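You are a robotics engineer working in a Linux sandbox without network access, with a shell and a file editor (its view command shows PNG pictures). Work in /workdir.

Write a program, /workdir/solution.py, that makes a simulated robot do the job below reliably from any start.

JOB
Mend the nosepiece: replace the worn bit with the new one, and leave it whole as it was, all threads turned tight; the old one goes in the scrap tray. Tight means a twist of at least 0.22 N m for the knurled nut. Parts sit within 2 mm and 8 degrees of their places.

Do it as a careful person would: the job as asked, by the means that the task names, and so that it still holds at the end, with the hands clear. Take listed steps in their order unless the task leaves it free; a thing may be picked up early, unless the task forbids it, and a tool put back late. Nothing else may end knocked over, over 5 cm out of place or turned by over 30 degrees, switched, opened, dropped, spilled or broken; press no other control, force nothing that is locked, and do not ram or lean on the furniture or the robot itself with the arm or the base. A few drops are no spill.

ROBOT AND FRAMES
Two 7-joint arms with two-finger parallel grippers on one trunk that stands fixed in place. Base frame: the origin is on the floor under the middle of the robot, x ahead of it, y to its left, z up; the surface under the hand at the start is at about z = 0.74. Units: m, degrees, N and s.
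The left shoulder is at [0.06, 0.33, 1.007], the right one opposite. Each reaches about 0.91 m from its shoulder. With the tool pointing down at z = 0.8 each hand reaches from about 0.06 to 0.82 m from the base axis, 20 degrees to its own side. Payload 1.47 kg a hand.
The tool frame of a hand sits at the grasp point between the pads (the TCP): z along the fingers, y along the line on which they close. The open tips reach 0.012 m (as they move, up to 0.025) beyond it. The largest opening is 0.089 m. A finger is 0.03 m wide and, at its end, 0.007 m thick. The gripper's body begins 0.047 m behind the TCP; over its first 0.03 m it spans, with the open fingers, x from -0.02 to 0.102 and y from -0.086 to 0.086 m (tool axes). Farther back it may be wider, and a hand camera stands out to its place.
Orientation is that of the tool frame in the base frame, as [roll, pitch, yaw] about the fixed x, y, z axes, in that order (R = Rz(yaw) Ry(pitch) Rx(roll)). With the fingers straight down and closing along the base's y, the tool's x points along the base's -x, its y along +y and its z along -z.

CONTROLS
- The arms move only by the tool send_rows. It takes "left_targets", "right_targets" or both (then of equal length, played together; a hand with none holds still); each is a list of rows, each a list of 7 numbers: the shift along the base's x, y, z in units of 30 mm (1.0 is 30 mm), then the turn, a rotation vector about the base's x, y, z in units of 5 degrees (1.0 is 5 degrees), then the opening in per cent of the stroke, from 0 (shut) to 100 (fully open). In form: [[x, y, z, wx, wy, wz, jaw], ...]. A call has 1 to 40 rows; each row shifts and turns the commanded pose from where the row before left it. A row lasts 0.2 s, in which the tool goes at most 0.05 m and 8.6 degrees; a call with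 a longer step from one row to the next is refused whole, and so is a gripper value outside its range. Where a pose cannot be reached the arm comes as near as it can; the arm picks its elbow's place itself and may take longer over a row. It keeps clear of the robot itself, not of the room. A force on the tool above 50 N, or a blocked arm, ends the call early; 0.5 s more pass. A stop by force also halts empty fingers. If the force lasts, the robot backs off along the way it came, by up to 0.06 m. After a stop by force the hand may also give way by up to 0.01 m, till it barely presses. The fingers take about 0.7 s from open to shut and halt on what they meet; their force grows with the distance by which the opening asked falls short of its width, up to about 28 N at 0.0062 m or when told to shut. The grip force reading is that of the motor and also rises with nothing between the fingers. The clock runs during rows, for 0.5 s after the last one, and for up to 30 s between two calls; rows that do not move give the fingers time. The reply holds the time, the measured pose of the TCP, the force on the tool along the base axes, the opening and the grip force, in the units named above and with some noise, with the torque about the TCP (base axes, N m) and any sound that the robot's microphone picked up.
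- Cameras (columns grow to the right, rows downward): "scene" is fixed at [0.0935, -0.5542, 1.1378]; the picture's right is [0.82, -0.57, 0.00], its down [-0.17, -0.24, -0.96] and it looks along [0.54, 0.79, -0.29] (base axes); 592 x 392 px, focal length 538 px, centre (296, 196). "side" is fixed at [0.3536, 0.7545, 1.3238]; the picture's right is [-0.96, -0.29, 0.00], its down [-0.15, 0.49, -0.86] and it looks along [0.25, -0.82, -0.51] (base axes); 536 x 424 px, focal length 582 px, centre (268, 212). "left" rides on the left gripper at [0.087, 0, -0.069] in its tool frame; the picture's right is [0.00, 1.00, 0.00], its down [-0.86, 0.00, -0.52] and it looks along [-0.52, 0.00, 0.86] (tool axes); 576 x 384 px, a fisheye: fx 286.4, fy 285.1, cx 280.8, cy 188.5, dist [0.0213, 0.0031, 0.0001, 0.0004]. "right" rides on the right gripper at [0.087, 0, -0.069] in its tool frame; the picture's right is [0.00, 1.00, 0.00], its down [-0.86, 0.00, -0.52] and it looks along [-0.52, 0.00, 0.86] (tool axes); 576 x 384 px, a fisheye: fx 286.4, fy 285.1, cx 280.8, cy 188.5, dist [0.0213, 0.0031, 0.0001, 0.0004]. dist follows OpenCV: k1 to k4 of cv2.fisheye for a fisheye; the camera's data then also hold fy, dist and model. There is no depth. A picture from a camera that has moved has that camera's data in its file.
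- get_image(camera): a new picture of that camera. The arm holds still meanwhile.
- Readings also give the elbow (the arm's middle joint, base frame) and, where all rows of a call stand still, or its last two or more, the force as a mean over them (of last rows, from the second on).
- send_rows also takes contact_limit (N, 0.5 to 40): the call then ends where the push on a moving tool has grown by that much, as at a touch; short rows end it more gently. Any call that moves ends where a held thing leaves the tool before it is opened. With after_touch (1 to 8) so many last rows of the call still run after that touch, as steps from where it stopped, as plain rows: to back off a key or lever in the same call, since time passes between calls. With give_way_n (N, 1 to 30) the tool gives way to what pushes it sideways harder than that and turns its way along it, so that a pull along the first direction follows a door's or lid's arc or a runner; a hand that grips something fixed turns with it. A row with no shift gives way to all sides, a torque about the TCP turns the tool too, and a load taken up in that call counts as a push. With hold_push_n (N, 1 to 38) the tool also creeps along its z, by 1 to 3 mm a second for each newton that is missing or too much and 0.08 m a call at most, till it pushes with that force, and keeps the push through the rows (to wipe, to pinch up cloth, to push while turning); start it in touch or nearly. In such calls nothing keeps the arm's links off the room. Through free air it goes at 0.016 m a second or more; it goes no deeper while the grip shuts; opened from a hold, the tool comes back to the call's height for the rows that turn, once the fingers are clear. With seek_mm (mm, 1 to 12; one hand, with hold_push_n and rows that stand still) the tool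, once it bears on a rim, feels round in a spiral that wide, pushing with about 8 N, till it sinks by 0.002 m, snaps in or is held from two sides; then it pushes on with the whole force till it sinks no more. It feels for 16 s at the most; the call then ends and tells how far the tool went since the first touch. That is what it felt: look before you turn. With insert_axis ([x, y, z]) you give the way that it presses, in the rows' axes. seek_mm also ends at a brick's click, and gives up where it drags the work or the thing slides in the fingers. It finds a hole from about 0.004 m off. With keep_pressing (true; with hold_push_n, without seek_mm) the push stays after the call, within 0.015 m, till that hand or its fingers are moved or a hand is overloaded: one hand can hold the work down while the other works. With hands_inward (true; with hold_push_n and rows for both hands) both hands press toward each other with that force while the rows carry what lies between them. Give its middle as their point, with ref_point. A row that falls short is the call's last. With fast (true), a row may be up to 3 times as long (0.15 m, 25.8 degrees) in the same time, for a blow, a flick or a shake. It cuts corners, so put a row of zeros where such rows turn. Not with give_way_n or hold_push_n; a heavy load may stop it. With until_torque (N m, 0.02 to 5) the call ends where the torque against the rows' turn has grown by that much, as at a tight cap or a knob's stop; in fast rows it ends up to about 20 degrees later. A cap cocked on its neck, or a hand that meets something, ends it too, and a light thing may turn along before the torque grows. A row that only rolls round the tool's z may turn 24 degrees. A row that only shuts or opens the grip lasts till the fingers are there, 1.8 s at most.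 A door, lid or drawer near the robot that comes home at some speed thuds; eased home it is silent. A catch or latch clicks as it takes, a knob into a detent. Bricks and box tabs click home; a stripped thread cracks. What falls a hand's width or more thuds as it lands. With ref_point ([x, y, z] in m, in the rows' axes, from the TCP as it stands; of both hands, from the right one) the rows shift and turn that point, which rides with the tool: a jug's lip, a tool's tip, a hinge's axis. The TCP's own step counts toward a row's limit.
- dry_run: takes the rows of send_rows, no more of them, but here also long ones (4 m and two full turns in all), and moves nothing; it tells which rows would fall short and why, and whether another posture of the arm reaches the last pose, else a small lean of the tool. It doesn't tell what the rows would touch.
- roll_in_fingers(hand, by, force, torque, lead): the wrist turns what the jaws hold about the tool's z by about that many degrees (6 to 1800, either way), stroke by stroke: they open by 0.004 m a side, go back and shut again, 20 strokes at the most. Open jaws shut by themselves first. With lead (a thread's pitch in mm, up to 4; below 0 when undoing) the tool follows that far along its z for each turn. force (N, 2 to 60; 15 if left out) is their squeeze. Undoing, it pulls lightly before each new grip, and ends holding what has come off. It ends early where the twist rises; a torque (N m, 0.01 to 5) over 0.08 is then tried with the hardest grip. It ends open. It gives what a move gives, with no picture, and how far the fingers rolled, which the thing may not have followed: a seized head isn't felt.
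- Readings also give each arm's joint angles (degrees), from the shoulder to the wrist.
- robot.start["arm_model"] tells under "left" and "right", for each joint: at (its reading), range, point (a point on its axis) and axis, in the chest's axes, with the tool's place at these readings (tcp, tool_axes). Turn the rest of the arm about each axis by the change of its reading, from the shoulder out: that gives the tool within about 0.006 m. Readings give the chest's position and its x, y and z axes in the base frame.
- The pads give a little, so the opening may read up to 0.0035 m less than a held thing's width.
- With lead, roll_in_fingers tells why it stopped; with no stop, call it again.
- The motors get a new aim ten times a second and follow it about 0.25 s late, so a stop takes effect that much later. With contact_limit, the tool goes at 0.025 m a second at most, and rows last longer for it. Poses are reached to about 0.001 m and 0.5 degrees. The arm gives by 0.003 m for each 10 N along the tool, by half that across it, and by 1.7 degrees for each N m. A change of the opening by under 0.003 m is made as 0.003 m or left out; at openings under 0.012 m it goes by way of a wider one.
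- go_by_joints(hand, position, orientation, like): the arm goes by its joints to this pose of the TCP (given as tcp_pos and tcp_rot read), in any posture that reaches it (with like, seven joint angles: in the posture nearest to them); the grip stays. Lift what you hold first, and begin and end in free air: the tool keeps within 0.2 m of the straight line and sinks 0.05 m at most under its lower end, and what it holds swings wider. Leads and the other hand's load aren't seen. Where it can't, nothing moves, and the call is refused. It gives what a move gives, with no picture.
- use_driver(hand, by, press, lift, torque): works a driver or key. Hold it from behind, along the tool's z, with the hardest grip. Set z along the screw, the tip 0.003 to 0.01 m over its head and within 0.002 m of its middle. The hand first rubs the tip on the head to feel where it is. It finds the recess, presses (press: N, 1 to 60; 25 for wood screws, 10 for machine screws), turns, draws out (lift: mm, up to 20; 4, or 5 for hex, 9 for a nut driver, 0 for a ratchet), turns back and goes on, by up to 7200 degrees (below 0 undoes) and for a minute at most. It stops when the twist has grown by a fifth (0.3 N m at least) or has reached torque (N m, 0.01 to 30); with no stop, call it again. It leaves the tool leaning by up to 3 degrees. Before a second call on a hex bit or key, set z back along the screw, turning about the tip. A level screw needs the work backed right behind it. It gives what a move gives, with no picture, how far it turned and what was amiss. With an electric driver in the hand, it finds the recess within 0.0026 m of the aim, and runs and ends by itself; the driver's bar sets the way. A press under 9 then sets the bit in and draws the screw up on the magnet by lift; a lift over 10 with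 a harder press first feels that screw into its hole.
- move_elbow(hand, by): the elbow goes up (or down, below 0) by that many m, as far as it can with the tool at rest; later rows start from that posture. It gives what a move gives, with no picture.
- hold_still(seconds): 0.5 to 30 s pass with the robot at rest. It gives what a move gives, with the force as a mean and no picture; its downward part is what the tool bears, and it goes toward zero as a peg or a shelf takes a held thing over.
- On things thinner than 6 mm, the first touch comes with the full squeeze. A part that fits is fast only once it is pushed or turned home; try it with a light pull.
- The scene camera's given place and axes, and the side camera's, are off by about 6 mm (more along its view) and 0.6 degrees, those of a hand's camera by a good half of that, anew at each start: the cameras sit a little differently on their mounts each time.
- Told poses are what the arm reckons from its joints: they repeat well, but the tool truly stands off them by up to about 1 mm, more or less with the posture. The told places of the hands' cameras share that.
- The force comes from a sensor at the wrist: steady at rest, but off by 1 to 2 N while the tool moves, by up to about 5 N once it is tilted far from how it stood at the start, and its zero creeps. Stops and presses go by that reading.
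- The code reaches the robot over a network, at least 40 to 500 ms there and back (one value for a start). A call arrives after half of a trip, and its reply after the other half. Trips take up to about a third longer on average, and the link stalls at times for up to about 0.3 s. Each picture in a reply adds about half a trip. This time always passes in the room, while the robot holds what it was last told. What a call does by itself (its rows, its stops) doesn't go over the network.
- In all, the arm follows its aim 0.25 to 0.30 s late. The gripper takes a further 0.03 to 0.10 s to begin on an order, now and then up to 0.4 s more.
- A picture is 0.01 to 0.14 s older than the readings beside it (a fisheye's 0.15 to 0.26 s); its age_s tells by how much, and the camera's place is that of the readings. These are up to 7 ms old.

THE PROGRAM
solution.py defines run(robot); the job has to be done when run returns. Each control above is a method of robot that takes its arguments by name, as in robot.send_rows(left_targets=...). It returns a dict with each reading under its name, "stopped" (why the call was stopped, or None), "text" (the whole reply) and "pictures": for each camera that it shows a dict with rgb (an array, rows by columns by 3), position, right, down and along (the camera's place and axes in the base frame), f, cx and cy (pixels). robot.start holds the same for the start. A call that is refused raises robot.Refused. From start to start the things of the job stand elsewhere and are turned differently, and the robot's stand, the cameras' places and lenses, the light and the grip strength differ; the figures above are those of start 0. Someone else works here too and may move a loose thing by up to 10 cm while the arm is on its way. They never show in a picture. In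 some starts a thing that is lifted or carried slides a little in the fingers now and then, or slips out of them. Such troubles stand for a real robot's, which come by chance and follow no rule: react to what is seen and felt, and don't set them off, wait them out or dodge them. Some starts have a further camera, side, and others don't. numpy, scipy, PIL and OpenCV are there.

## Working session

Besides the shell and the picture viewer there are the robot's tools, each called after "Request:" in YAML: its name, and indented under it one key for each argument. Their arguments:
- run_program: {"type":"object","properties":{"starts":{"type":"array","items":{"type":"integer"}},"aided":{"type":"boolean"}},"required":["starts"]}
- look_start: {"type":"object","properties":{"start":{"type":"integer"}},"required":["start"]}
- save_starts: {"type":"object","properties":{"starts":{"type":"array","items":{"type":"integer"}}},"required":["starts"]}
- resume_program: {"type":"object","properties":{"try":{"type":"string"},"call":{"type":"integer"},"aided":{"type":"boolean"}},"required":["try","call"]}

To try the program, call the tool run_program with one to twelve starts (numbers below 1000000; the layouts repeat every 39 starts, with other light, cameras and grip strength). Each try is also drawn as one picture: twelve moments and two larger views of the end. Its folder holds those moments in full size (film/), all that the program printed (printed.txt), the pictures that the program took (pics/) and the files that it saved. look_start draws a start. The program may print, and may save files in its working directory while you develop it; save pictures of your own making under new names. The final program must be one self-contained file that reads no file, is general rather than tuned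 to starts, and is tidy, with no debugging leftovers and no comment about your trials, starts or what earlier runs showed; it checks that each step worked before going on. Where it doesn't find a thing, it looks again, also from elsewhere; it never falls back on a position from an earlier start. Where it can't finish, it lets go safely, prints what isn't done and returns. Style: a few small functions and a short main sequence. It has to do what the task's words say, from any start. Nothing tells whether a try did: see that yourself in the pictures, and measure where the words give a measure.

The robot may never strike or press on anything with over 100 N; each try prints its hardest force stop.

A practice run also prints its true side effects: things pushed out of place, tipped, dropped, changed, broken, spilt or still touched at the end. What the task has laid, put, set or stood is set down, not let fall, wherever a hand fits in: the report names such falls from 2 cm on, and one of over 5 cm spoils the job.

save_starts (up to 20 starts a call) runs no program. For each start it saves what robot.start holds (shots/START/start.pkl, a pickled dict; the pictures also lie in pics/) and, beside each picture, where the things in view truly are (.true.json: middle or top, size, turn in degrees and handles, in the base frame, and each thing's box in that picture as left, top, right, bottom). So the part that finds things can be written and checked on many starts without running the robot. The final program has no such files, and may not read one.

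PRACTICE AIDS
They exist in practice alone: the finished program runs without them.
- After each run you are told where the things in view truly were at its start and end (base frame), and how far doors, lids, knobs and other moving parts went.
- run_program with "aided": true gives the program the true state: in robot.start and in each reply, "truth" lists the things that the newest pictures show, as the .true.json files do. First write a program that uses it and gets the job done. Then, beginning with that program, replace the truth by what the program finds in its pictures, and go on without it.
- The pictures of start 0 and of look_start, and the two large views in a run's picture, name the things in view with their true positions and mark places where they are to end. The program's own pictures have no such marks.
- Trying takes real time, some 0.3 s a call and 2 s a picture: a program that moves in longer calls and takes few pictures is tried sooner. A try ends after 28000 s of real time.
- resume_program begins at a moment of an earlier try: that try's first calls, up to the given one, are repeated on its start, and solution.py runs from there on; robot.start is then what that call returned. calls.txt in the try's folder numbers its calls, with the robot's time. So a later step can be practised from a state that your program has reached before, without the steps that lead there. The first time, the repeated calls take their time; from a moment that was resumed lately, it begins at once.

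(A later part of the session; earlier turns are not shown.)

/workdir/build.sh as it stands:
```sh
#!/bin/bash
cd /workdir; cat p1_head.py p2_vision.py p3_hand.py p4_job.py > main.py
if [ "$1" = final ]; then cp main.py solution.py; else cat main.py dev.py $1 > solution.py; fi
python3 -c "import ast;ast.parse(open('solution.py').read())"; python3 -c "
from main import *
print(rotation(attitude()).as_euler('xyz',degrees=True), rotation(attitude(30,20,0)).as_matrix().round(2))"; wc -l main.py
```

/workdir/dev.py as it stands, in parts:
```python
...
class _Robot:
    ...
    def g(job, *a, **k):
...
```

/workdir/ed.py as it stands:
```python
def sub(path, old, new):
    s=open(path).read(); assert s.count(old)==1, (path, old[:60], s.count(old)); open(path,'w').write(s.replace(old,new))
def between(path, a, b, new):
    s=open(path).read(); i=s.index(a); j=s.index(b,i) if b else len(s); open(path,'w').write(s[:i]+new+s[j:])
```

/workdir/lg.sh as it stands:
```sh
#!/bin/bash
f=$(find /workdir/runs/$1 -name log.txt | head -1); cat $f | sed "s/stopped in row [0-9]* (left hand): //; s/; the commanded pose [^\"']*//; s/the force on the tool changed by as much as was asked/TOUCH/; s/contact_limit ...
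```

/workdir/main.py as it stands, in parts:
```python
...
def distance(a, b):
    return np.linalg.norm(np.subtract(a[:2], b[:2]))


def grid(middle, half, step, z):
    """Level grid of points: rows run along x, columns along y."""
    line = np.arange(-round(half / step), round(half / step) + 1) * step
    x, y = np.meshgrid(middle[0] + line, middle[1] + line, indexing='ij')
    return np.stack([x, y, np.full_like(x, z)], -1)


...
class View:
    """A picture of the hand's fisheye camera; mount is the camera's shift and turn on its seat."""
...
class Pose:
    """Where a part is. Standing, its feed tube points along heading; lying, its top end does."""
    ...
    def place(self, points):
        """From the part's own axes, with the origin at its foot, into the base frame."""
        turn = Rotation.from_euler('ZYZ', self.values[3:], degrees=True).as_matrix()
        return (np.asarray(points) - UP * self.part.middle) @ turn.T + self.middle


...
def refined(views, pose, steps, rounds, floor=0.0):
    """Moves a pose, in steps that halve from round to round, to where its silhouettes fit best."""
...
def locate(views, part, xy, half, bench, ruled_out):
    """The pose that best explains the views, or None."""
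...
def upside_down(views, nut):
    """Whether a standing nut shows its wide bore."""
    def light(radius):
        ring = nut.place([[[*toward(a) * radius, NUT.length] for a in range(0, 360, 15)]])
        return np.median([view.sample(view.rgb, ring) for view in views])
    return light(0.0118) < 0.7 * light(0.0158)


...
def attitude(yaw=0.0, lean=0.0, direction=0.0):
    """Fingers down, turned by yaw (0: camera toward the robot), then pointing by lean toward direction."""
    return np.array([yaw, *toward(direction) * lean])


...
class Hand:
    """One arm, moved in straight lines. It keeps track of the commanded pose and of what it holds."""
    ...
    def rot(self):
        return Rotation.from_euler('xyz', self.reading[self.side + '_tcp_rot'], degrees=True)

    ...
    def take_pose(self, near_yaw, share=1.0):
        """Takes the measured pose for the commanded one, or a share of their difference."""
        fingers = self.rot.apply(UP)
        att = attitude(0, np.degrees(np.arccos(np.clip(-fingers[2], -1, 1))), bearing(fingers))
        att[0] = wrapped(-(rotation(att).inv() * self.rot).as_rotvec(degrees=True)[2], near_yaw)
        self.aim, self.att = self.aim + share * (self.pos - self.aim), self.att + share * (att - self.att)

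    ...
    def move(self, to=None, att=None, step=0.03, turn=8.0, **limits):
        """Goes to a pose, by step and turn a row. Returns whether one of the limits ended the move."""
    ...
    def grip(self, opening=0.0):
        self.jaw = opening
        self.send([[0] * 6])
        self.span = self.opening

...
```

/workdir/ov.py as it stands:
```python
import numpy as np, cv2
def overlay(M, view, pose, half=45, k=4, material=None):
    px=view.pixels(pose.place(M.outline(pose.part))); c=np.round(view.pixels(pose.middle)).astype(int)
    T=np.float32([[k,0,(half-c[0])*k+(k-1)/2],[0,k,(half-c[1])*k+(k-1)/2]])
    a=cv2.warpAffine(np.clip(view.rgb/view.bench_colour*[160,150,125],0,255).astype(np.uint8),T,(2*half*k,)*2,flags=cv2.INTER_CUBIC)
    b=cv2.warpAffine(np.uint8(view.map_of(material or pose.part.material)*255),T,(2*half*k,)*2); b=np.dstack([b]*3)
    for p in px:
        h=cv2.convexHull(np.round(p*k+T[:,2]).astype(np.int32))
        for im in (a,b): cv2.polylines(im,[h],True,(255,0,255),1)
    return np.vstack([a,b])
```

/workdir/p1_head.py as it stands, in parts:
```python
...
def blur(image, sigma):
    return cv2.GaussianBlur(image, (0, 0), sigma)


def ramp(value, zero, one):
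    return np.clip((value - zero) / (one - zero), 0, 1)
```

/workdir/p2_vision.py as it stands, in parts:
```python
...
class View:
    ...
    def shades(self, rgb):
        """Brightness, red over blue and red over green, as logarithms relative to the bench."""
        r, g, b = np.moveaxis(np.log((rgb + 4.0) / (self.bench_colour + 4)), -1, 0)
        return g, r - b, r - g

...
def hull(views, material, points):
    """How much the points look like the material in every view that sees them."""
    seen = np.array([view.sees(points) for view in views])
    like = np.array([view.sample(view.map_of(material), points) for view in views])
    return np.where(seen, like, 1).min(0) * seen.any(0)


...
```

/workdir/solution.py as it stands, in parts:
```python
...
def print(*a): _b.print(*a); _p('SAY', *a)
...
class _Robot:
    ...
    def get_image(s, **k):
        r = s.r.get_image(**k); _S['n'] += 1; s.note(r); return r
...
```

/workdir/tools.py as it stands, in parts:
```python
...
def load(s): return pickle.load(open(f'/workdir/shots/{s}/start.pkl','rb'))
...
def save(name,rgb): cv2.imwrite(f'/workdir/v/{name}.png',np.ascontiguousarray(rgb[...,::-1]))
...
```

View /workdir/runs/029_start4/film.png

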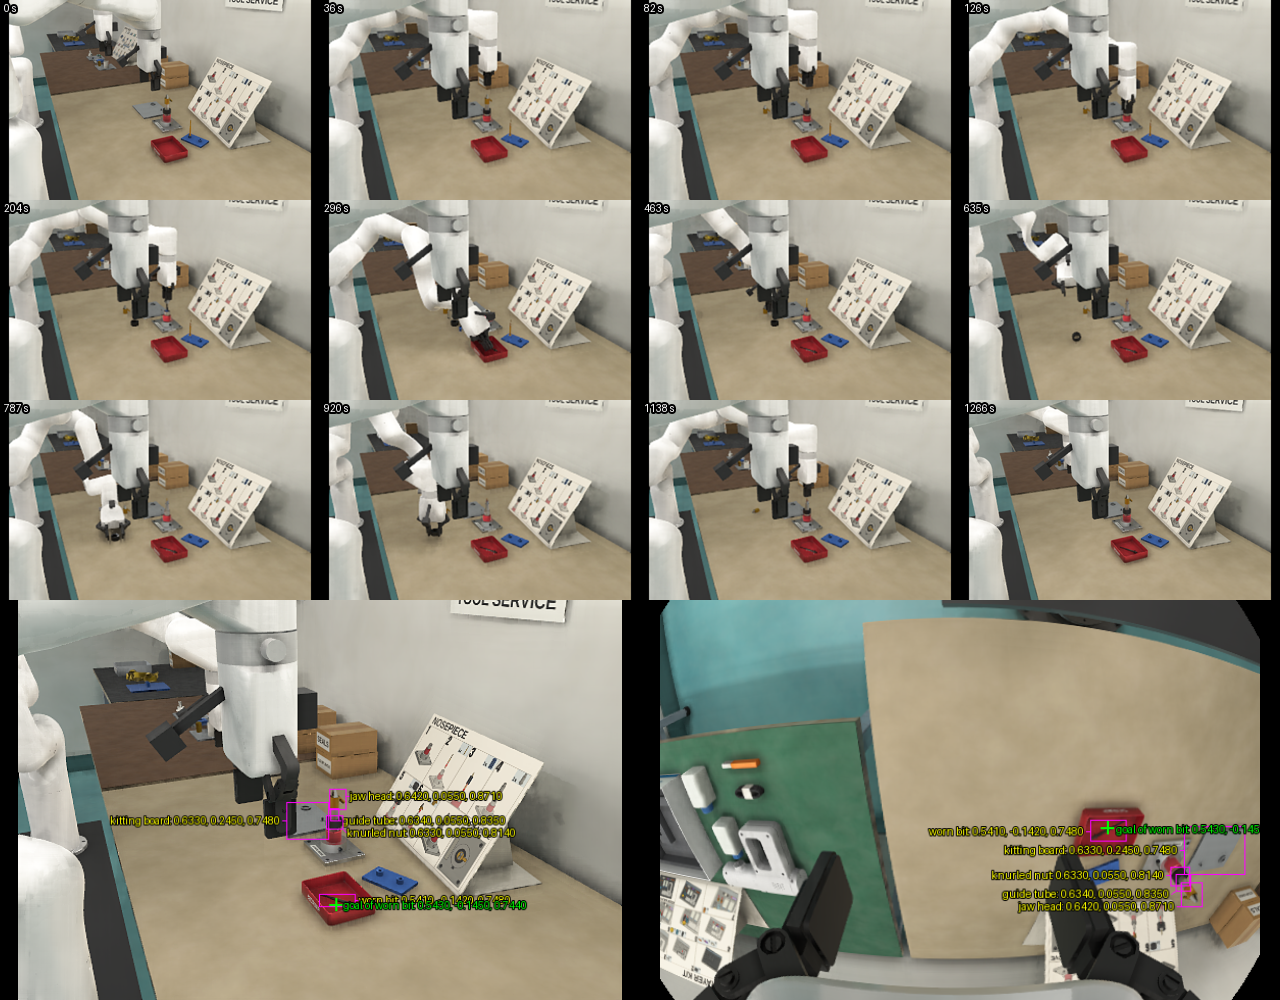

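```bash
cd /workdir && ./lg.sh 029_start0 | grep -E "#(31[0-8]) " | cut -c1-330; cat > e2.py <<'EOF'
def run(robot):
    h = Hand(robot, 'left'); h.take_pose(180); h.jaw = 0
    def yaw():
        return [t['yaw'] for t in robot.get_image(camera='left')['truth'] if t['name']=='knurled nut']
    def show(): r=h.reading; print(round(float(h.rot.as_euler('xyz',degrees=True)[2]%360-180),1), r['left_torque'][2], r['left_opening'], r['left_gripper_force'], yaw(), [l for l in r['text'].split('\n') if 'heard' in l])
    show(); h.move([*h.aim[:2],h.aim[2]-0.001], attitude(12), turn=10); show()
    for a in np.arange(9,-50,-3): h.move(att=attitude(a)); show()
    h.grip(0.046); show()
    h.grip(0); show()
    for a in np.arange(-45,0,3): h.move(att=attitude(a)); show()
EOF
cat p1_head.py p2_vision.py p3_hand.py e2.py > solution.py
cat > t8.py <<'EOF'
import pickle, sys, numpy as np, cv2
import main as M
from tools import save
from ov import overlay
F = [f for f in pickle.load(open('runs/029_start4/finds.pkl','rb')) if f['part']=='knurled nut']
rows=[]
for f in (F[0],F[2],F[3]):
    vs=[M.View(p,f['mount'],f['colour']) for p in f['pics']]
    p=M.locate(vs,M.NUT,f['xy'],0.04,f['bench'],lambda p:False)
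    s=M.refined(vs,M.Pose(M.NUT,np.array([*f['truth']['knurled nut']['centre'],0,0,0.])),[0.002,0.002,0.003,0,0,0],4); print(p.match,s.match,s.values)
    rows.append(np.hstack([overlay(M,v,p,half=36,k=4) for v in vs]))
save('nut',np.vstack([np.hstack(rows[:2]),np.hstack([rows[2],rows[2]*0])]))
EOF
python3 t8.py
```

```text
   #310 613.5 1r [0.6328, 0.1055, 0.833] [-0.2 0.1 -0.1] F [-0.6, -0.3, 0.2] Tz -0.02 op 0.046 0.1 J 10 36 14 
   #311 615.8 8r [0.633, 0.1058, 0.8342] [180. -0.2 -0.1] F [-0.8, -0.5, 0.4] Tz -0.01 op 0.046 0.1 J 37 37 -20 
   #312 617.4 1r [0.633, 0.1055, 0.8342] [179.8 -0.2 -0.1] F [-0.5, -0.9, 0.6] Tz -0.05 op 0.0361 28.2 J 36 37 -20 
   #313 622.2 19r until_torque=0.1 [0.6343, 0.1054, 0.8336] [-0.1 0.3 -0. ] F [0.5, 0.4, 1.0] Tz -0.04 op 0.0361 27.8 J 9 36 14 ['the torque grew by the amount asked']
   #314 623.2 1r [0.6342, 0.1051, 0.8333] [0.2 0.2 0. ] F [-0.6, -0.3, 0.3] Tz -0.01 op 0.046 0.0 J 10 36 14 
   #315 624.7 4r [0.6338, 0.1049, 0.8345] [90.3 0. -0.1] F [-0.8, -0.5, 0.6] Tz -0.02 op 0.046 0.1 J 21 36 0 
   #316 626.3 1r [0.6336, 0.1049, 0.8335] [90.4 0. -0.1] F [0.3, -0.7, 0.4] Tz -0.02 op 0.0361 27.5 J 21 36 0 
   #317 631.8 36r until_torque=0.32 [0.6336, 0.1053, 0.8334] [61.4 0. -0. ] F [-0.4, 0.1, 0.5] Tz -0.32 op 0.0348 25.1 J 18 36 3 ['the torque grew by the amount asked']
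   #318 632.9 1r [0.6337, 0.1053, 0.8335] [62. 0. 0.] F [-0.6, -0.7, 0.6] Tz -0.02 op 0.0504 0.2 J 19 36 3 
0.7533638 0.7498649 [0.5035  0.12425 0.7505  0.      0.      0.     ]
0.81743336 0.8166291 [0.3855 0.035  0.749  0.     0.     0.    ]
0.75638825 0.5593254 [0.3865 0.021  0.752  0.     0.     0.    ]
```

Request:
resume_program:
  try: "029_start0"
  call: 312
  aided: true

```text
start 0: the program ran to its end; ended at 661 s after 77 calls; force stops 0; side effects: nose nut is still touched; picture: runs/030_start0/film.png
truly, at the start (base frame, m): new bit middle [0.672, -0.038, 0.789], turned -97.0 degrees; guide tube middle [0.633, 0.105, 0.835], turned -90.0 degrees; knurled nut middle [0.633, 0.105, 0.814], turned -90.0 degrees; jaw head middle [0.641, 0.105, 0.872], turned -90.0 degrees; scrap tray top [0.543, -0.095, 0.744], turned -90.0 degrees; scrap tray middle [0.543, -0.095, 0.754], turned -90.0 degrees
truly, at the end (base frame, m): new bit middle [0.633, 0.105, 0.837], turned -89.0 degrees; guide tube middle [0.634, 0.105, 0.835], turned -90.0 degrees; knurled nut middle [0.633, 0.105, 0.814], turned -78.0 degrees; jaw head middle [0.511, 0.314, 0.761], turned -89.0 degrees; worn bit middle [0.542, -0.094, 0.748], turned 30.0 degrees; scrap tray top [0.543, -0.095, 0.744], turned -90.0 degrees; kitting board middle [0.669, -0.063, 0.749], turned -97.0 degrees; kitting board middle [0.633, 0.295, 0.748], turned -90.0 degrees; leaflet middle [0.841, 0.182, 0.873], turned -85.0 degrees; scrap tray middle [0.543, -0.095, 0.754], turned -90.0 degrees
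179.8 -0.05 0.0361 27.3 [88.0] []
11.7 0.02 0.0361 28.1 [-80.0] []
8.5 -0.02 0.0361 27.7 [-84.0] []
5.8 0.03 0.0361 27.6 [-86.0] []
2.8 0.08 0.0361 28.1 [-89.0] []
0.2 0.08 0.0361 27.6 [-92.0] []
-3.1 0.15 0.0361 28.2 [-95.0] []
-5.9 0.21 0.0361 27.9 [-98.0] []
-8.6 0.25 0.0361 27.8 [-100.0] []
-11.6 0.16 0.0361 27.8 [-100.0] []
-14.5 0.18 0.0356 27.0 [-100.0] []
-17.9 0.04 0.0356 27.0 [-100.0] []
-20.9 0.06 0.0352 26.2 [-100.0] []
-23.8 0.07 0.0348 25.1 [-100.0] []
-26.3 0.29 0.0348 24.5 [-102.0] []
-29.2 0.39 0.0348 25.3 [-104.0] []
-32.3 0.5 0.0348 25.1 [-107.0] []
-35.1 0.5 0.0348 24.8 [-108.0] []
-38.3 0.43 0.0352 26.5 [-109.0] []
-41.3 0.37 0.0356 26.7 [-109.0] []
-44.8 0.28 0.0361 27.8 [-109.0] []
-47.7 0.31 0.0361 27.8 [-109.0] []
-48.3 -0.02 0.046 0.0 [-109.0] []
-48.3 0.0 0.0361 28.2 [-109.0] []
-45.9 -0.28 0.0361 27.8 [-109.0] []
-42.5 -0.21 0.0356 28.0 [-109.0] []
-39.2 -0.16 0.0356 27.7 [-109.0] []
-36.2 -0.06 0.0352 27.9 [-109.0] []
-33.5 -0.43 0.0348 27.9 [-109.0] []
-30.4 -0.41 0.0348 28.2 [-106.0] []
-27.0 -0.17 0.0348 27.6 [-103.0] []
-23.9 -0.2 0.0348 27.8 [-100.0] []
-20.6 -0.21 0.0348 28.0 [-96.0] []
-18.0 -0.17 0.0348 27.5 [-94.0] []
-14.8 -0.02 0.0348 27.6 [-91.0] []
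-11.9 -0.03 0.0348 28.3 [-88.0] []
-8.6 -0.01 0.0348 28.0 [-84.0] []
-5.9 -0.05 0.0348 27.9 [-82.0] []
-2.7 0.03 0.0348 27.8 [-78.0] []
```

View /workdir/v/nut.png

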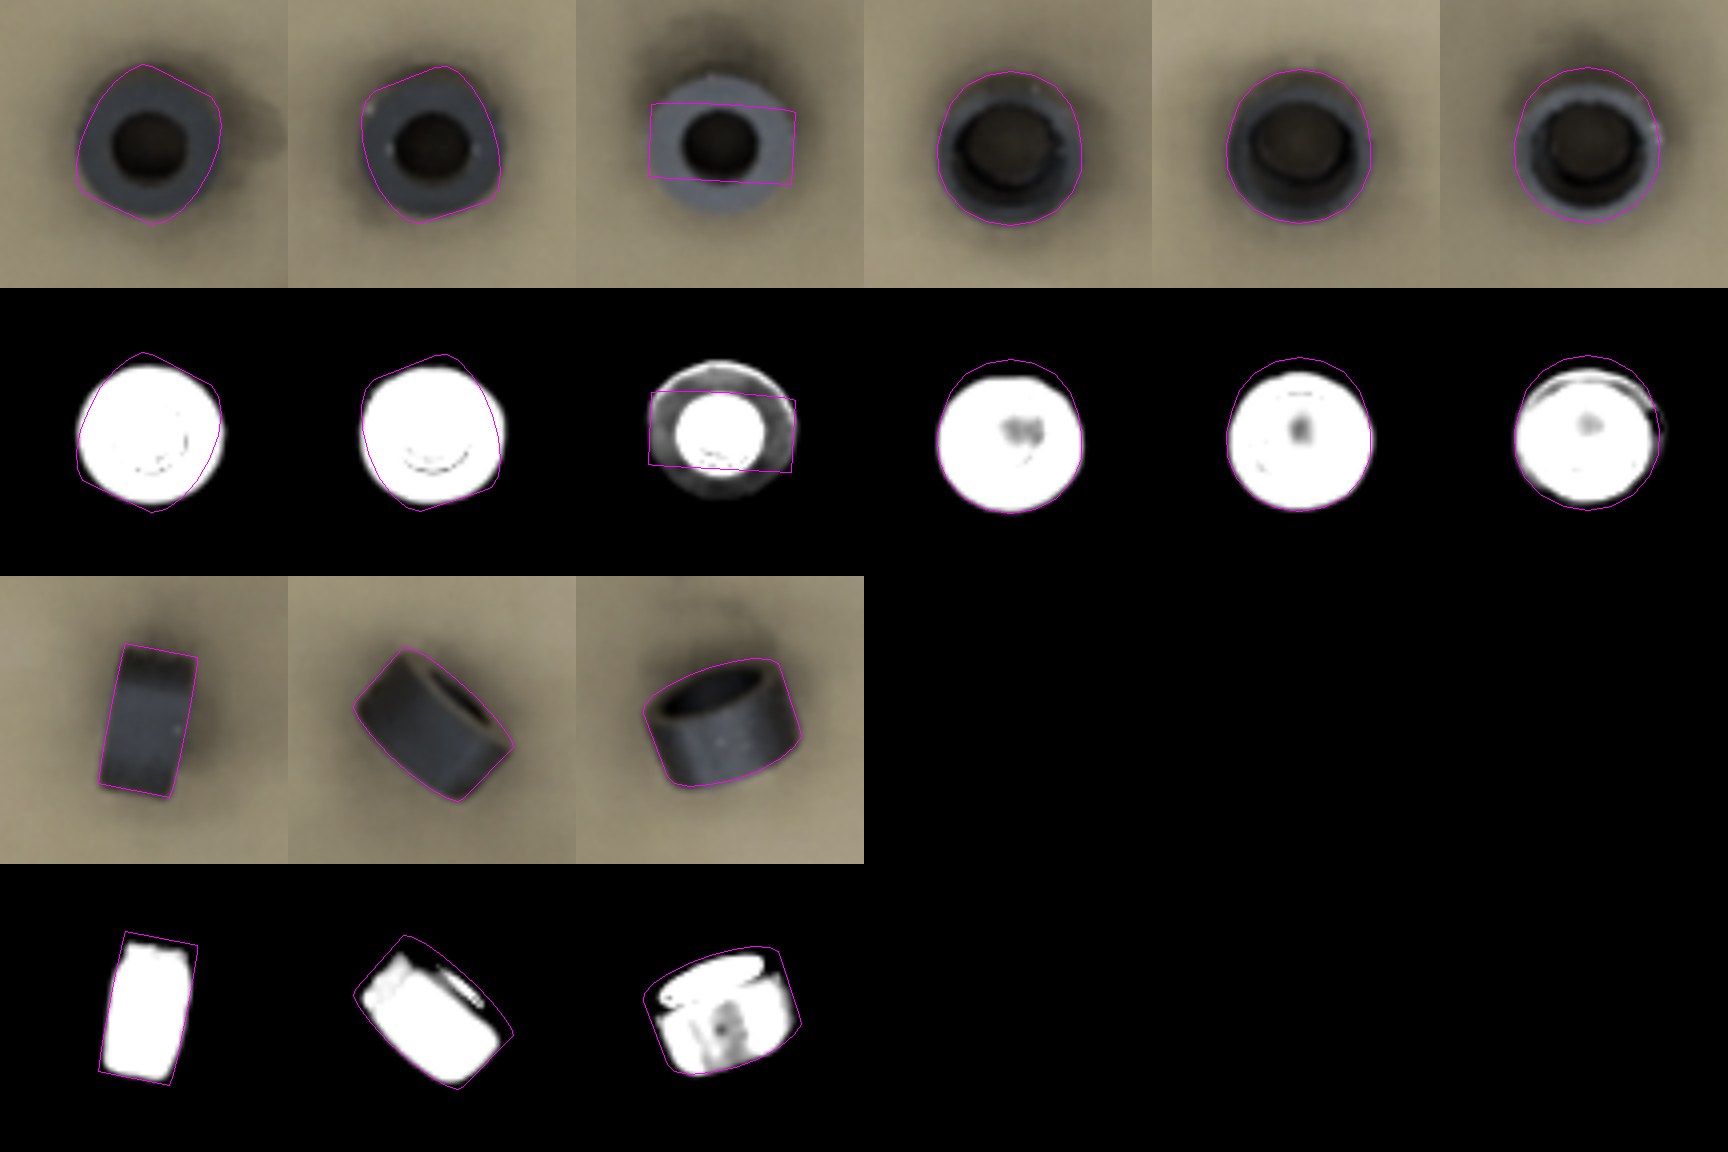

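```bash
cd /workdir && cat > t9.py <<'EOF'
import pickle, sys, glob, numpy as np, cv2
import main as M
from multiprocessing import Pool
name=sys.argv[1]; part={p.name:p for p in (M.JAW_HEAD,M.NUT,M.TUBE,M.SPRING,M.WORN_BIT,M.NEW_BIT)}[name]
F=[(p,f) for p in sorted(glob.glob('runs/*/finds.pkl')) for f in pickle.load(open(p,'rb')) if f['part']==name and f['half']<0.1]
G=M.guesses
def one(a):
    path,f=a; t=f['truth'].get(name)
    if not t: return ''
    vs=[M.View(p,f['mount'],f['colour']) for p in f['pics']]; out=[]
    for up in (True,False):
        M.guesses=lambda *a: [g for g in G(*a) if g.upright==up]
        p=M.locate(vs,part,f['xy'],0.04,f['bench'],lambda p:False)
        out.append(p)
    if not all(out): return f'{path[5:16]} none'
    tu=t['tilt']<45 or t['tilt']>135
    good,bad=out if tu else out[::-1]
    return f"{path[5:16]} tilt {t['tilt']:3d} right {good.match:.2f} wrong {bad.match:.2f} margin {good.match-bad.match:+.2f} err {np.round((good.place([0.008*(part is M.JAW_HEAD),0,part.length/2])-t['centre'])*1000,1)}" + (f' ud {M.upside_down(vs,good)}' if part is M.NUT and tu else '')
with Pool(8) as P: print('\n'.join(P.map(one,F)))
EOF
nproc; python3 t9.py 'knurled nut'
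```

```text
2
025_start3/ tilt   0 right 0.83 wrong 0.78 margin +0.05 err [-0.7 -0.1  1.8] ud False
028_start1/ tilt   0 right 0.85 wrong 0.80 margin +0.05 err [ 0.   0.9 -1.3] ud False
029_start0/ tilt   0 right 0.84 wrong 0.79 margin +0.05 err [0.6 0.5 0.6] ud False
029_start2/ tilt   0 right 0.84 wrong 0.78 margin +0.05 err [ 0.5 -0.2  1.5] ud False
029_start4/ tilt   0 right 0.75 wrong 0.75 margin -0.00 err [1.2 0.4 1.4] ud False
029_start4/ tilt  90 right 0.73 wrong 0.54 margin +0.19 err [ 0.8 -0.  -0.9]
029_start4/ tilt 180 right 0.82 wrong 0.78 margin +0.04 err [1.6 0.1 0.6] ud True
029_start4/ tilt  90 right 0.76 wrong 0.56 margin +0.20 err [ 0.9  0.2 -0.5]
029_start4/ tilt   0 right 0.69 wrong 0.70 margin -0.01 err [1.  0.7 1.4] ud False
029_start4/ tilt  90 right 0.75 wrong 0.56 margin +0.19 err [ 1.5  0.1 -0.1]
029_start4/ tilt 180 right 0.78 wrong 0.74 margin +0.04 err [ 1.2 -0.5 -0.1] ud True
029_start4/ tilt  90 right 0.72 wrong 0.53 margin +0.19 err [ 1.6  1.  -1.6]
029_start4/ tilt   0 right 0.71 wrong 0.73 margin -0.02 err [1.  0.1 1. ] ud False
029_start4/ tilt   0 right 0.71 wrong 0.71 margin +0.00 err [1.4 0.6 1.4] ud False
029_start5/ tilt   0 right 0.85 wrong 0.78 margin +0.07 err [-1.4 -0.4  0.9] ud False
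029_start6/ tilt   0 right 0.77 wrong 0.76 margin +0.01 err [0.3 0.1 2.4] ud False
029_start7/ tilt   0 right 0.69 wrong 0.69 margin +0.01 err [-0.   0.4  1.3] ud False
```

```bash
cd /workdir && sed -i 's/Pool(8)/Pool(2)/' t9.py; for p in 'jaw head' 'guide tube' 'return spring' 'new bit' 'worn bit'; do echo $p; python3 t9.py "$p"; done
```

```text
jaw head
025_start3/ tilt  90 right 0.85 wrong 0.69 margin +0.16 err [-0.6 -0.4  1.1]
025_start3/ tilt  90 right 0.85 wrong 0.70 margin +0.15 err [-0.4 -0.7  1.8]
025_start3/ tilt  90 right 0.85 wrong 0.70 margin +0.15 err [-0.4  0.5  1.4]
025_start3/ tilt   0 right 0.67 wrong 0.57 margin +0.09 err [-0.8  0.2  1.9]
025_start3/ none
025_start3/ tilt  90 right 0.86 wrong 0.70 margin +0.15 err [0.2 0.3 1.1]
025_start3/ tilt   0 right 0.68 wrong 0.59 margin +0.09 err [-0.  -0.3  2.6]
028_start1/ tilt   0 right 0.65 wrong 0.55 margin +0.10 err [0.3 1.1 1. ]
029_start0/ tilt   0 right 0.64 wrong 0.55 margin +0.08 err [1.1 0.4 2.9]
029_start2/ tilt   0 right 0.65 wrong 0.56 margin +0.08 err [0.6 0.2 3.5]
029_start4/ tilt   0 right 0.63 wrong 0.56 margin +0.07 err [ 1.6 -0.6  2.6]
029_start4/ tilt  90 right 0.81 wrong 0.69 margin +0.12 err [ 1.3 -0.6  0.9]
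029_start4/ tilt   0 right 0.64 wrong 0.57 margin +0.07 err [0.8 0.4 1.9]
029_start5/ tilt   0 right 0.61 wrong 0.54 margin +0.08 err [-1.3 -1.4  2.1]
029_start6/ tilt   0 right 0.65 wrong 0.57 margin +0.08 err [-0.2 -0.4  2.2]
029_start7/ tilt   0 right 0.63 wrong 0.55 margin +0.08 err [-0.1 -0.   2.9]
guide tube
025_start3/ tilt   0 right 0.77 wrong 0.44 margin +0.33 err [-0.5 -0.4 -0.1]
028_start1/ tilt   0 right 0.65 wrong 0.35 margin +0.30 err [-0.1  1.  -1. ]
029_start0/ tilt   0 right 0.78 wrong 0.43 margin +0.34 err [ 0.3 -0.3  0.2]
029_start2/ tilt   0 right 0.78 wrong 0.45 margin +0.33 err [-0.3 -0.2  0. ]
029_start2/ tilt  95 right 0.79 wrong 0.53 margin +0.26 err [-0.2 -0.3  0.8]
029_start2/ tilt  95 right 0.83 wrong 0.56 margin +0.27 err [-0.5  0.5  2.3]
029_start2/ tilt   0 right 0.77 wrong 0.44 margin +0.32 err [-0.5  0.3  0. ]
029_start4/ tilt   0 right 0.76 wrong 0.44 margin +0.33 err [ 0.9 -0.4  0.7]
029_start5/ tilt   0 right 0.80 wrong 0.47 margin +0.33 err [-1.3 -1.2  1.7]
029_start6/ tilt   0 right 0.80 wrong 0.47 margin +0.33 err [ 0.3 -0.8  1.7]
029_start7/ tilt   0 right 0.80 wrong 0.46 margin +0.34 err [-0.3 -0.4  0.5]
return spring
025_start3/ tilt   0 right 0.69 wrong 0.44 margin +0.26 err [-0.1 -0.2 -2.7]
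028_start1/ tilt   0 right 0.67 wrong 0.41 margin +0.25 err [ 0.9  0.6 -3.2]
029_start0/ tilt   0 right 0.57 wrong 0.36 margin +0.21 err [ 1.4  0.4 -4.3]
029_start2/ tilt   0 right 0.68 wrong 0.43 margin +0.25 err [ 0.2 -0.6 -3.7]
029_start2/ tilt   0 right 0.62 wrong 0.39 margin +0.23 err [-0.7 -0.7 -3. ]
029_start2/ tilt   0 right 0.65 wrong 0.41 margin +0.24 err [-0.1 -0.2 -3.7]
029_start4/ tilt   0 right 0.59 wrong 0.37 margin +0.22 err [ 1.2 -0.2 -3.1]
029_start5/ tilt   0 right 0.62 wrong 0.40 margin +0.22 err [-1.7 -0.3 -2.9]
029_start5/ none
029_start5/ tilt  90 right 0.55 wrong 0.53 margin +0.02 err [-1.  -0.4 -5.1]
029_start5/ tilt   0 right 0.69 wrong 0.43 margin +0.26 err [-1.4  0.1 -2.1]
029_start6/ tilt   0 right 0.61 wrong 0.38 margin +0.23 err [ 0.  -0.4 -2. ]
029_start7/ tilt   0 right 0.62 wrong 0.38 margin +0.23 err [ 0.1  0.5 -1.7]
new bit
025_start3/ none
025_start3/ tilt   0 right 0.44 wrong 0.27 margin +0.17 err [ 0.3  1.  -2.1]
028_start1/ none
028_start1/ tilt   0 right 0.37 wrong 0.22 margin +0.14 err [-0.3  0.5 -3.3]
029_start0/ none
029_start0/ tilt   0 right 0.34 wrong 0.15 margin +0.19 err [ 1.9  0.2 -3.7]
029_start2/ tilt   0 right 0.41 wrong 0.17 margin +0.24 err [-0.6 -0.5 -2.3]
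029_start4/ none
029_start4/ tilt   0 right 0.38 wrong 0.17 margin +0.20 err [ 1.3  0.5 -2.1]
029_start5/ tilt   0 right 0.32 wrong 0.14 margin +0.18 err [-0.8  0.  -1.9]
029_start6/ tilt   0 right 0.39 wrong 0.15 margin +0.25 err [ 1.  -1.1 -1.4]
029_start7/ none
029_start7/ tilt   0 right 0.40 wrong 0.22 margin +0.19 err [-0.6  0.2 -2.2]
worn bit
025_start3/ tilt  93 right 0.61 wrong 0.32 margin +0.28 err [-1.1  1.4  0. ]
028_start1/ tilt  93 right 0.47 wrong 0.32 margin +0.15 err [-0.  -0.5  0.3]
028_start2/ tilt  93 right 0.59 wrong 0.26 margin +0.33 err [ 0.9 -1.1  1.6]
028_start4/ tilt  93 right 0.69 wrong 0.34 margin +0.36 err [ 1.4  0.  -1.1]
029_start0/ tilt  93 right 0.55 wrong 0.29 margin +0.26 err [-0.1  3.  -0.8]
029_start2/ tilt  93 right 0.43 wrong 0.31 margin +0.12 err [-4.8  7.3 -1.7]
029_start4/ tilt  93 right 0.56 wrong 0.27 margin +0.28 err [ 0.6  1.9 -0.7]
029_start5/ tilt  93 right 0.58 wrong 0.26 margin +0.32 err [-0.2 -1.5 -1.6]
029_start6/ tilt  93 right 0.59 wrong 0.31 margin +0.28 err [-0.4  1.5 -1.2]
029_start7/ tilt  93 right 0.68 wrong 0.29 margin +0.39 err [-0.1  0.3  0.3]
```

```bash
cd /workdir && cat > t10.py <<'EOF'
import pickle, sys, numpy as np, cv2
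import main as M
from tools import save, grid
from ov import overlay
P={p.name:p for p in (M.JAW_HEAD,M.NUT,M.TUBE,M.SPRING,M.WORN_BIT,M.NEW_BIT)}
out=[]
for a in sys.argv[1:]:
    run,name,i,half=a.split(','); half=int(half)
    f=[f for f in pickle.load(open(f'runs/{run}/finds.pkl','rb')) if f['part']==name][int(i)]
    vs=[M.View(p,f['mount'],f['colour']) for p in f['pics']]
    p=M.locate(vs,P[name],f['xy'],f['half'],f['bench'],lambda p:M.distance(p,f['nose'])<0.025); print(a,p and (p.match,p.values.round(4)),f['truth'][name]['centre'],f['truth'][name]['tilt'])
    if p is None: p=M.Pose(P[name],np.array([*f['truth'][name]['centre'],0,0,0.]))
    out.append(np.hstack([overlay(M,v,p,half=half,k=120//half) for v in vs]))
save('ov',grid(out,2))
EOF
python3 t10.py "029_start5,return spring,0,20" "029_start5,return spring,3,20" "029_start5,new bit,0,60" "029_start5,jaw head,0,30"
```

```text
029_start5,return spring,0,20 (np.float32(0.6202497), array([0.5523, 0.1038, 0.7482, 0.    , 0.    , 0.    ])) [0.554, 0.104, 0.751] 0
029_start5,return spring,3,20 (np.float32(0.54631805), array([  0.505 ,   0.1706,   0.7409, 120.5946,  98.25  ,   0.    ])) [0.506, 0.171, 0.746] 90
029_start5,new bit,0,60 (np.float32(0.3241359), array([ 0.6902, -0.021 ,  0.7872,  0.    ,  0.    ,  0.    ])) [0.691, -0.021, 0.789] 0
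029_start5,jaw head,0,30 (np.float32(0.61361974), array([5.517000e-01, 3.138000e-01, 7.542000e-01, 3.586881e+02,
       0.000000e+00, 0.000000e+00])) [0.561, 0.315, 0.761] 0
```

View /workdir/v/ov.png

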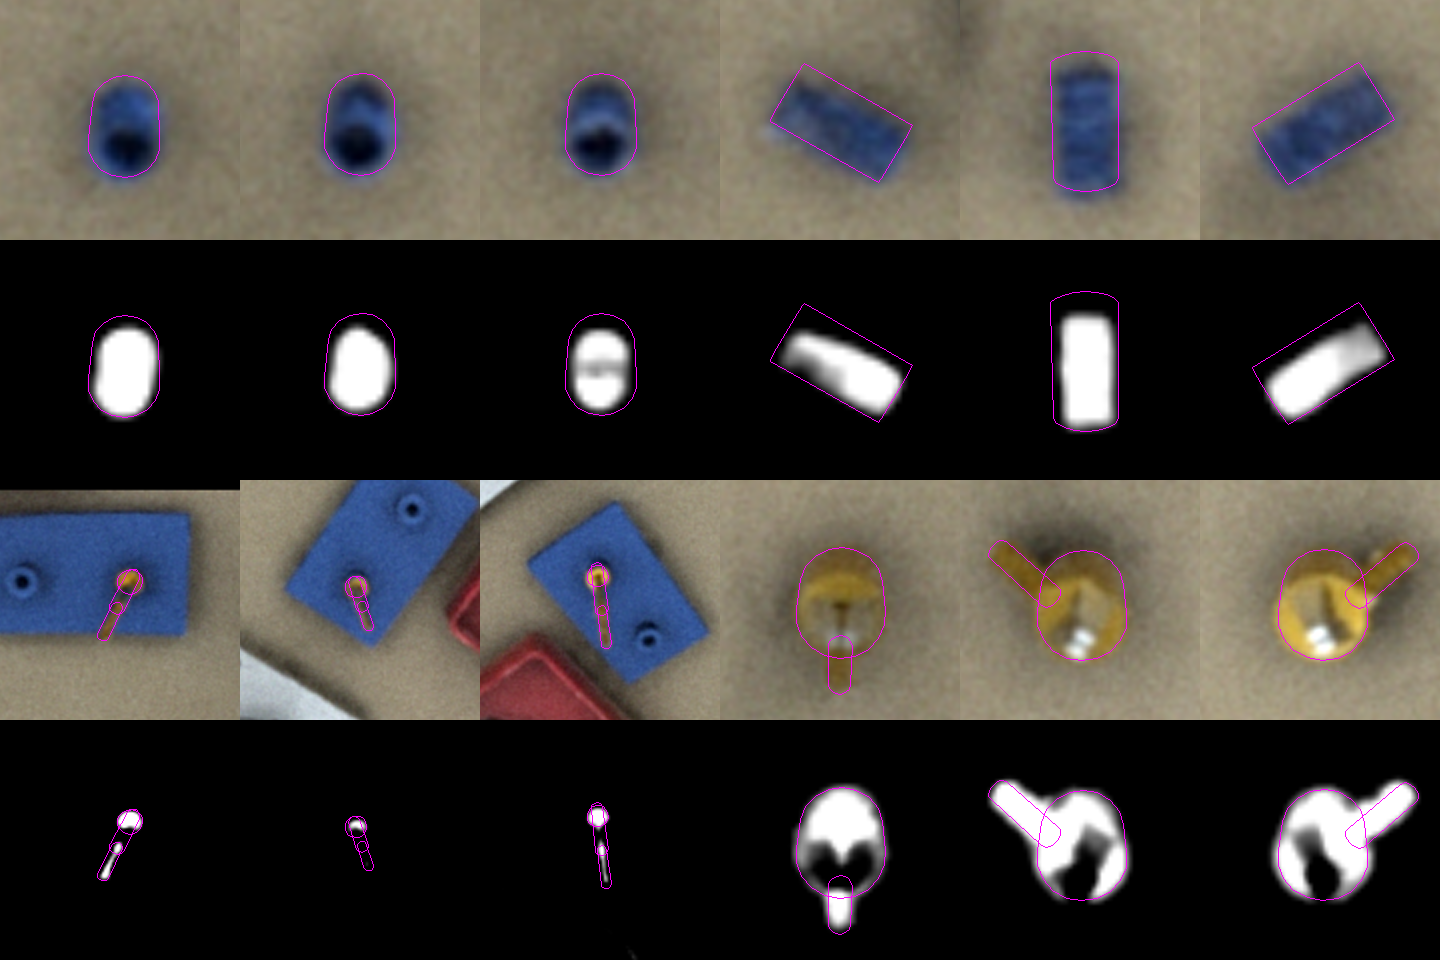

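```bash
cd /workdir && python3 - <<'EOF'
from ed import *
between('p2_vision.py','    def shades(','def hull(','''    def shades(self, around=0):
        """Brightness, red over blue and red over green, as logarithms relative to the bench.

        They are those of each pixel, or the median of a square of that many pixels around it.
        """
        rgb = cv2.medianBlur(self.picture['rgb'], around) if around else blur(self.rgb, 0.7)
        r, g, b = np.moveaxis(np.log((rgb + 4.0) / (self.bench_colour + 4)), -1, 0)
        return g, r - b, r - g

    def map_of(self, material):
        """How much each pixel looks like the material, from 0 to 1."""
        if material not in self.maps:
            self.maps[material] = self.likeness(material).astype(np.float32)
        return self.maps[material]

    def likeness(self, material):
        light, warm, red = self.shades()
        light_round, warm_round, red_round = self.shades(61 if material == 'steel' else 21)
        grey = ramp(warm, -0.07, -0.21) * ramp(warm, -0.9, -0.7)
        redness = red / np.maximum(warm, 0.1)
        red_contrast = light + red - light_round - red_round
        if material == 'steel':
            stands_out = np.maximum(ramp(warm_round, -0.22, -0.14), ramp(light - light_round, 0.05, 0.2))
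            return grey * ramp(light, -0.85, -0.6) * stands_out
        if material == 'brass':
            before_blue = ramp(warm_round, -0.6, -0.9) * ramp(warm, -0.7, -0.3) * ramp(red_contrast, 0.2, 0.5)
            return np.maximum(ramp(warm, 0.1, 0.55), before_blue) * ramp(redness, 0.75, 0.55)
        return {'black': np.maximum(grey * ramp(light, -0.25, -0.5), ramp(light, -1.0, -1.3) * ramp(warm, 0.3, 0.1)),
                'blue': ramp(warm, -0.3, -0.55) * cv2.dilate(ramp(warm, -0.65, -0.9), np.ones((7, 7))),
                'dark': ramp(red_contrast, -0.2, -0.45) * ramp(red, 0.5, 0.3),
                'red': ramp(red, 0.3, 0.7) * ramp(redness, 0.6, 0.8),
                'bench': ramp(abs(warm), 0.2, 0.1) * ramp(light, -1.0, -0.7)}[material]


''')
EOF
./build.sh >/dev/null; for p in 'knurled nut' 'return spring' 'new bit'; do echo $p; python3 t9.py "$p"; done;  ./lg.sh 029_start5 | cut -c1-200 | sed -n '/> put_on return spring/,/> put_on guide/p' | grep -v "op 0.08" | head -40
```

```text
knurled nut
025_start3/ tilt   0 right 0.88 wrong 0.80 margin +0.08 err [-0.5 -0.   2.5] ud False
028_start1/ tilt   0 right 0.86 wrong 0.80 margin +0.06 err [ 0.1  1.1 -1. ] ud False
029_start0/ tilt   0 right 0.86 wrong 0.79 margin +0.07 err [0.6 0.5 1.3] ud False
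029_start2/ tilt   0 right 0.88 wrong 0.80 margin +0.08 err [ 0.2 -0.4  1.5] ud False
029_start4/ tilt   0 right 0.82 wrong 0.78 margin +0.04 err [1.4 0.3 2.1] ud False
029_start4/ tilt  90 right 0.79 wrong 0.59 margin +0.20 err [ 1.2 -0.1 -0.9]
029_start4/ tilt 180 right 0.85 wrong 0.79 margin +0.06 err [ 1.4 -0.1  1.4] ud True
029_start4/ tilt  90 right 0.80 wrong 0.59 margin +0.20 err [ 0.9  0.  -0.1]
029_start4/ tilt   0 right 0.76 wrong 0.73 margin +0.04 err [1.  0.3 1.4] ud False
029_start4/ tilt  90 right 0.78 wrong 0.58 margin +0.20 err [ 1.   0.1 -0.1]
029_start4/ tilt 180 right 0.82 wrong 0.79 margin +0.03 err [ 1.3 -0.7  0.6] ud True
029_start4/ tilt  90 right 0.77 wrong 0.58 margin +0.20 err [ 1.3  0.4 -0.9]
029_start4/ tilt   0 right 0.79 wrong 0.77 margin +0.02 err [1.1 0.1 2.1] ud False
029_start4/ tilt   0 right 0.79 wrong 0.74 margin +0.05 err [1.4 0.4 2.9] ud False
029_start5/ tilt   0 right 0.86 wrong 0.78 margin +0.07 err [-1.3 -0.6  2.4] ud False
029_start6/ tilt   0 right 0.85 wrong 0.79 margin +0.06 err [0.3 0.1 3.2] ud False
029_start7/ tilt   0 right 0.73 wrong 0.70 margin +0.03 err [0.  0.4 2. ] ud False
return spring
025_start3/ tilt   0 right 0.86 wrong 0.53 margin +0.33 err [-0.5 -0.3  0.3]
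028_start1/ tilt   0 right 0.83 wrong 0.50 margin +0.34 err [ 0.5  0.3 -1. ]
029_start0/ tilt   0 right 0.81 wrong 0.50 margin +0.32 err [ 1.   0.2 -0.6]
029_start2/ tilt   0 right 0.86 wrong 0.52 margin +0.34 err [ 0.3 -0.2 -0.7]
029_start2/ tilt   0 right 0.83 wrong 0.51 margin +0.32 err [-0.7 -0.6 -0.7]
029_start2/ tilt   0 right 0.84 wrong 0.51 margin +0.33 err [-0.   0.1 -0.7]
029_start4/ tilt   0 right 0.82 wrong 0.50 margin +0.31 err [ 0.9 -0.4  0.7]
029_start5/ tilt   0 right 0.84 wrong 0.52 margin +0.32 err [-1.6 -0.2 -0.6]
029_start5/ none
029_start5/ tilt  90 right 0.79 wrong 0.58 margin +0.20 err [-1.2 -0.5 -1.4]
029_start5/ tilt   0 right 0.87 wrong 0.53 margin +0.34 err [-1.4  0.2  0.9]
029_start6/ tilt   0 right 0.86 wrong 0.52 margin +0.34 err [ 0.2 -0.3  1.3]
029_start7/ tilt   0 right 0.85 wrong 0.51 margin +0.34 err [ 0.6  0.3 -0.2]
new bit
025_start3/ none
025_start3/ tilt   0 right 0.65 wrong 0.34 margin +0.31 err [-0.2  0.7 -1. ]
028_start1/ none
028_start1/ tilt   0 right 0.57 wrong 0.20 margin +0.36 err [-0.6  0.6 -2.2]
029_start0/ tilt   0 right 0.62 wrong 0.22 margin +0.40 err [ 1.3  0.  -1. ]
029_start0/ tilt   0 right 0.60 wrong 0.29 margin +0.31 err [ 1.3  0.3 -1.8]
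029_start2/ tilt   0 right 0.67 wrong 0.24 margin +0.43 err [-0.4 -0.3 -2.3]
029_start4/ none
029_start4/ tilt   0 right 0.56 wrong 0.23 margin +0.33 err [ 1.6 -0.  -2.9]
029_start5/ tilt   0 right 0.58 wrong 0.22 margin +0.36 err [-0.7  0.5 -1.1]
029_start6/ tilt   0 right 0.58 wrong 0.19 margin +0.39 err [ 0.8 -0.9 -1.8]
029_start7/ none
029_start7/ tilt   0 right 0.62 wrong 0.21 margin +0.41 err [-0.9 -0.3 -3.3]
 > put_on return spring
   > fetch return spring
     > find return spring
       #205 409.4 3r [0.6811, 0.1041, 0.9577] [ 0.1 0. -0.1] F [-0.2, 0.7, -0.7] Tz 0.0 op 0.0 22.4 J 18 41 3 
LOCATE return spring 0.04 m 0.62 [0.5523 0.1037 0.7481] [0. 0. 0.] err [-1.7 -0.3 -2.9] return spring [0.554, 0.104, 0.751] y-89.0 t0 @418.6 0.2s
     > close_on return spring [0.5523 0.1037 0.7754] [ 0. 0. -0.] 0.012
       #215 422.1 11r [0.5519, 0.104, 0.9594] [-0.3 0.1 -0. ] F [-0.4, 0.4, -0.4] Tz 0.0 op 0.0284 0.0 J 19 14 5 
       #216 423.0 1r [0.5517, 0.1041, 0.9591] [-0.1 0. 0. ] F [-0.4, 0.3, -0.5] Tz 0.0 op 0.0284 0.1 J 19 14 5 
       #217 424.6 4r [0.5519, 0.1042, 0.8591] [-0.1 0. 0. ] F [-0.3, -0.1, -0.5] Tz 0.02 op 0.0284 0.0 J 19 20 5 
       #218 429.6 21r cl=3 [0.552, 0.1039, 0.7747] [-0.1 0. 0. ] F [-0.4, 0.6, -0.4] Tz 0.0 op 0.0284 0.1 J 21 29 3 
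       #219 431.0 1r [0.5519, 0.1039, 0.7758] [-0.1 0. 0. ] F [-0.6, 0.6, -0.6] Tz 0.0 op 0.0 22.5 J 21 29 3 
       #220 432.1 1r [0.5519, 0.104, 0.7757] [-0.1 0. 0. ] F [-0.5, 0.6, -0.6] Tz 0.0 op 0.0159 0.0 J 21 29 3 
     < close_on False 
     > find return spring
       #221 434.9 10r [0.5517, 0.1042, 0.959] [-0.1 0. 0. ] F [-0.1, 0.5, -0.4] Tz 0.01 op 0.0159 0.1 J 19 14 6 
LOCATE return spring 0.04 None err None return spring [0.506, 0.171, 0.746] y-147.0 t90 @444.0 0.0s
LOCATE return spring 0.15 m 0.54 [0.5044 0.1705 0.7432] [121. 84. 0.] err [-1.6 -0.5 -2.8] return spring [0.506, 0.171, 0.746] y-147.0 t90 @444.0 0.3s
LOCATE return spring 0.04 m 0.55 [0.505 0.1706 0.7409] [121. 98. 0.] err [-1. -0.4 -5.1] return spring [0.506, 0.171, 0.746] y-147.0 t90 @453.6 0.3s
     > close_on return spring [0.502 0.1757 0.7639] [300.5946 0. 0. ] 0.012
       #240 462.6 38r [0.5004, 0.1742, 0.9593] [300.5 0.2 0.2] F [-0.7, 0.7, -0.4] Tz 0.01 op 0.0284 0.1 J 28 0 -8 
       #241 463.6 1r [0.5004, 0.1741, 0.9593] [300.3 0.2 0.2] F [-0.7, 0.7, -0.4] Tz 0.0 op 0.0284 0.0 J 28 0 -8 
       #242 465.1 4r [0.5003, 0.1744, 0.8595] [300.4 0.2 0.2] F [-0.1, 0.6, -0.4] Tz 0.0 op 0.0284 0.0 J 27 7 -8 
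       #243 471.1 27r cl=3 [0.5006, 0.1748, 0.7648] [300.3 0.1 0.2] F [-1.1, 0.9, 0.6] Tz -0.02 op 0.0284 0.4 J 31 20 -11 ["TOUCH's line, as far along as the tool go"]
       #244 472.0 1r [0.5005, 0.1748, 0.7659] [300.4 0.2 0.2] F [-0.4, 0.7, -0.3] Tz 0.0 op 0.0284 0.1 J 31 19 -11 
       #245 473.2 1r [0.5005, 0.1748, 0.7659] [300.4 0. -0.2] F [-0.5, 0.6, -0.2] Tz 0.0 op 0.012 28.0 J 30 19 -11 
     < close_on True 
     > tip_over
       #246 475.5 7r [0.5015, 0.1747, 0.791] [300.4 0. -0.2] F [-0.3, 0.5, -0.4] Tz -0.01 op 0.0116 28.3 J 31 16 -12 
       #247 479.6 17r [0.5007, 0.175, 0.9598] [300.3 0. -0.2] F [-0.3, 0.5, -0.3] Tz 0.0 op 0.0116 27.6 J 32 0 -12 
       #248 481.6 6r [0.5008, 0.1747, 0.9592] [180.6 -0.1 -0.2] F [-0.6, 0.3, -0.2] Tz 0.0 op 0.0116 27.9 J 30 0 -10 
       > free_spot [0.4319 0.0844] 0.085 (0.05, 0.22)
         #249 483.6 6r [0.4318, 0.0842, 0.9597] [180.1 -0.1 -0.1] F [-0.5, 0.4, -0.4] Tz 0.0 op 0.0116 28.3 J 36 -3 -2 
         #250 484.5 1r [0.4321, 0.0844, 0.9595] [180.1 -0.1 -0.1] F [-0.4, 0.5, -0.3] Tz 0.0 op 0.0116 28.5 J 36 -3 -2 
       < free_spot [0.4319 0.0844] 
       #252 486.6 5r [0.4322, 0.0845, 0.9595] [80.4 0. 0. ] F [-0.4, 0.8, -0.3] Tz 0.01 op 0.0116 28.1 J 37 -3 -4 
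       #253 489.4 10r [0.4315, 0.084, 0.8696] [ 80. -12.2 -71. ] F [0.0, 1.4, -0.8] Tz 0.0 op 0.0116 27.4 J 29 19 -26 
       > set_down [0.4318 0.0843 0.8691]
         #254 492.0 9r [0.4321, 0.0841, 0.9593] [ 80.1 -12.2 -70.9] F [0.4, 1.6, -1.1] Tz -0.03 op 0.0116 27.8 J 29 5 -26 
         #255 493.0 1r [0.4322, 0.0843, 0.9593] [ 80.1 -12.2 -70.9] F [0.4, 1.5, -1.0] Tz -0.03 op 0.0116 27.8 J 29 5 -26 
         #256 495.3 8r [0.4319, 0.0842, 0.8057] [ 80.1 -12.2 -70.9] F [0.4, 1.3, -1.1] Tz -0.04 op 0.0116 28.4 J 26 30 -23 
```

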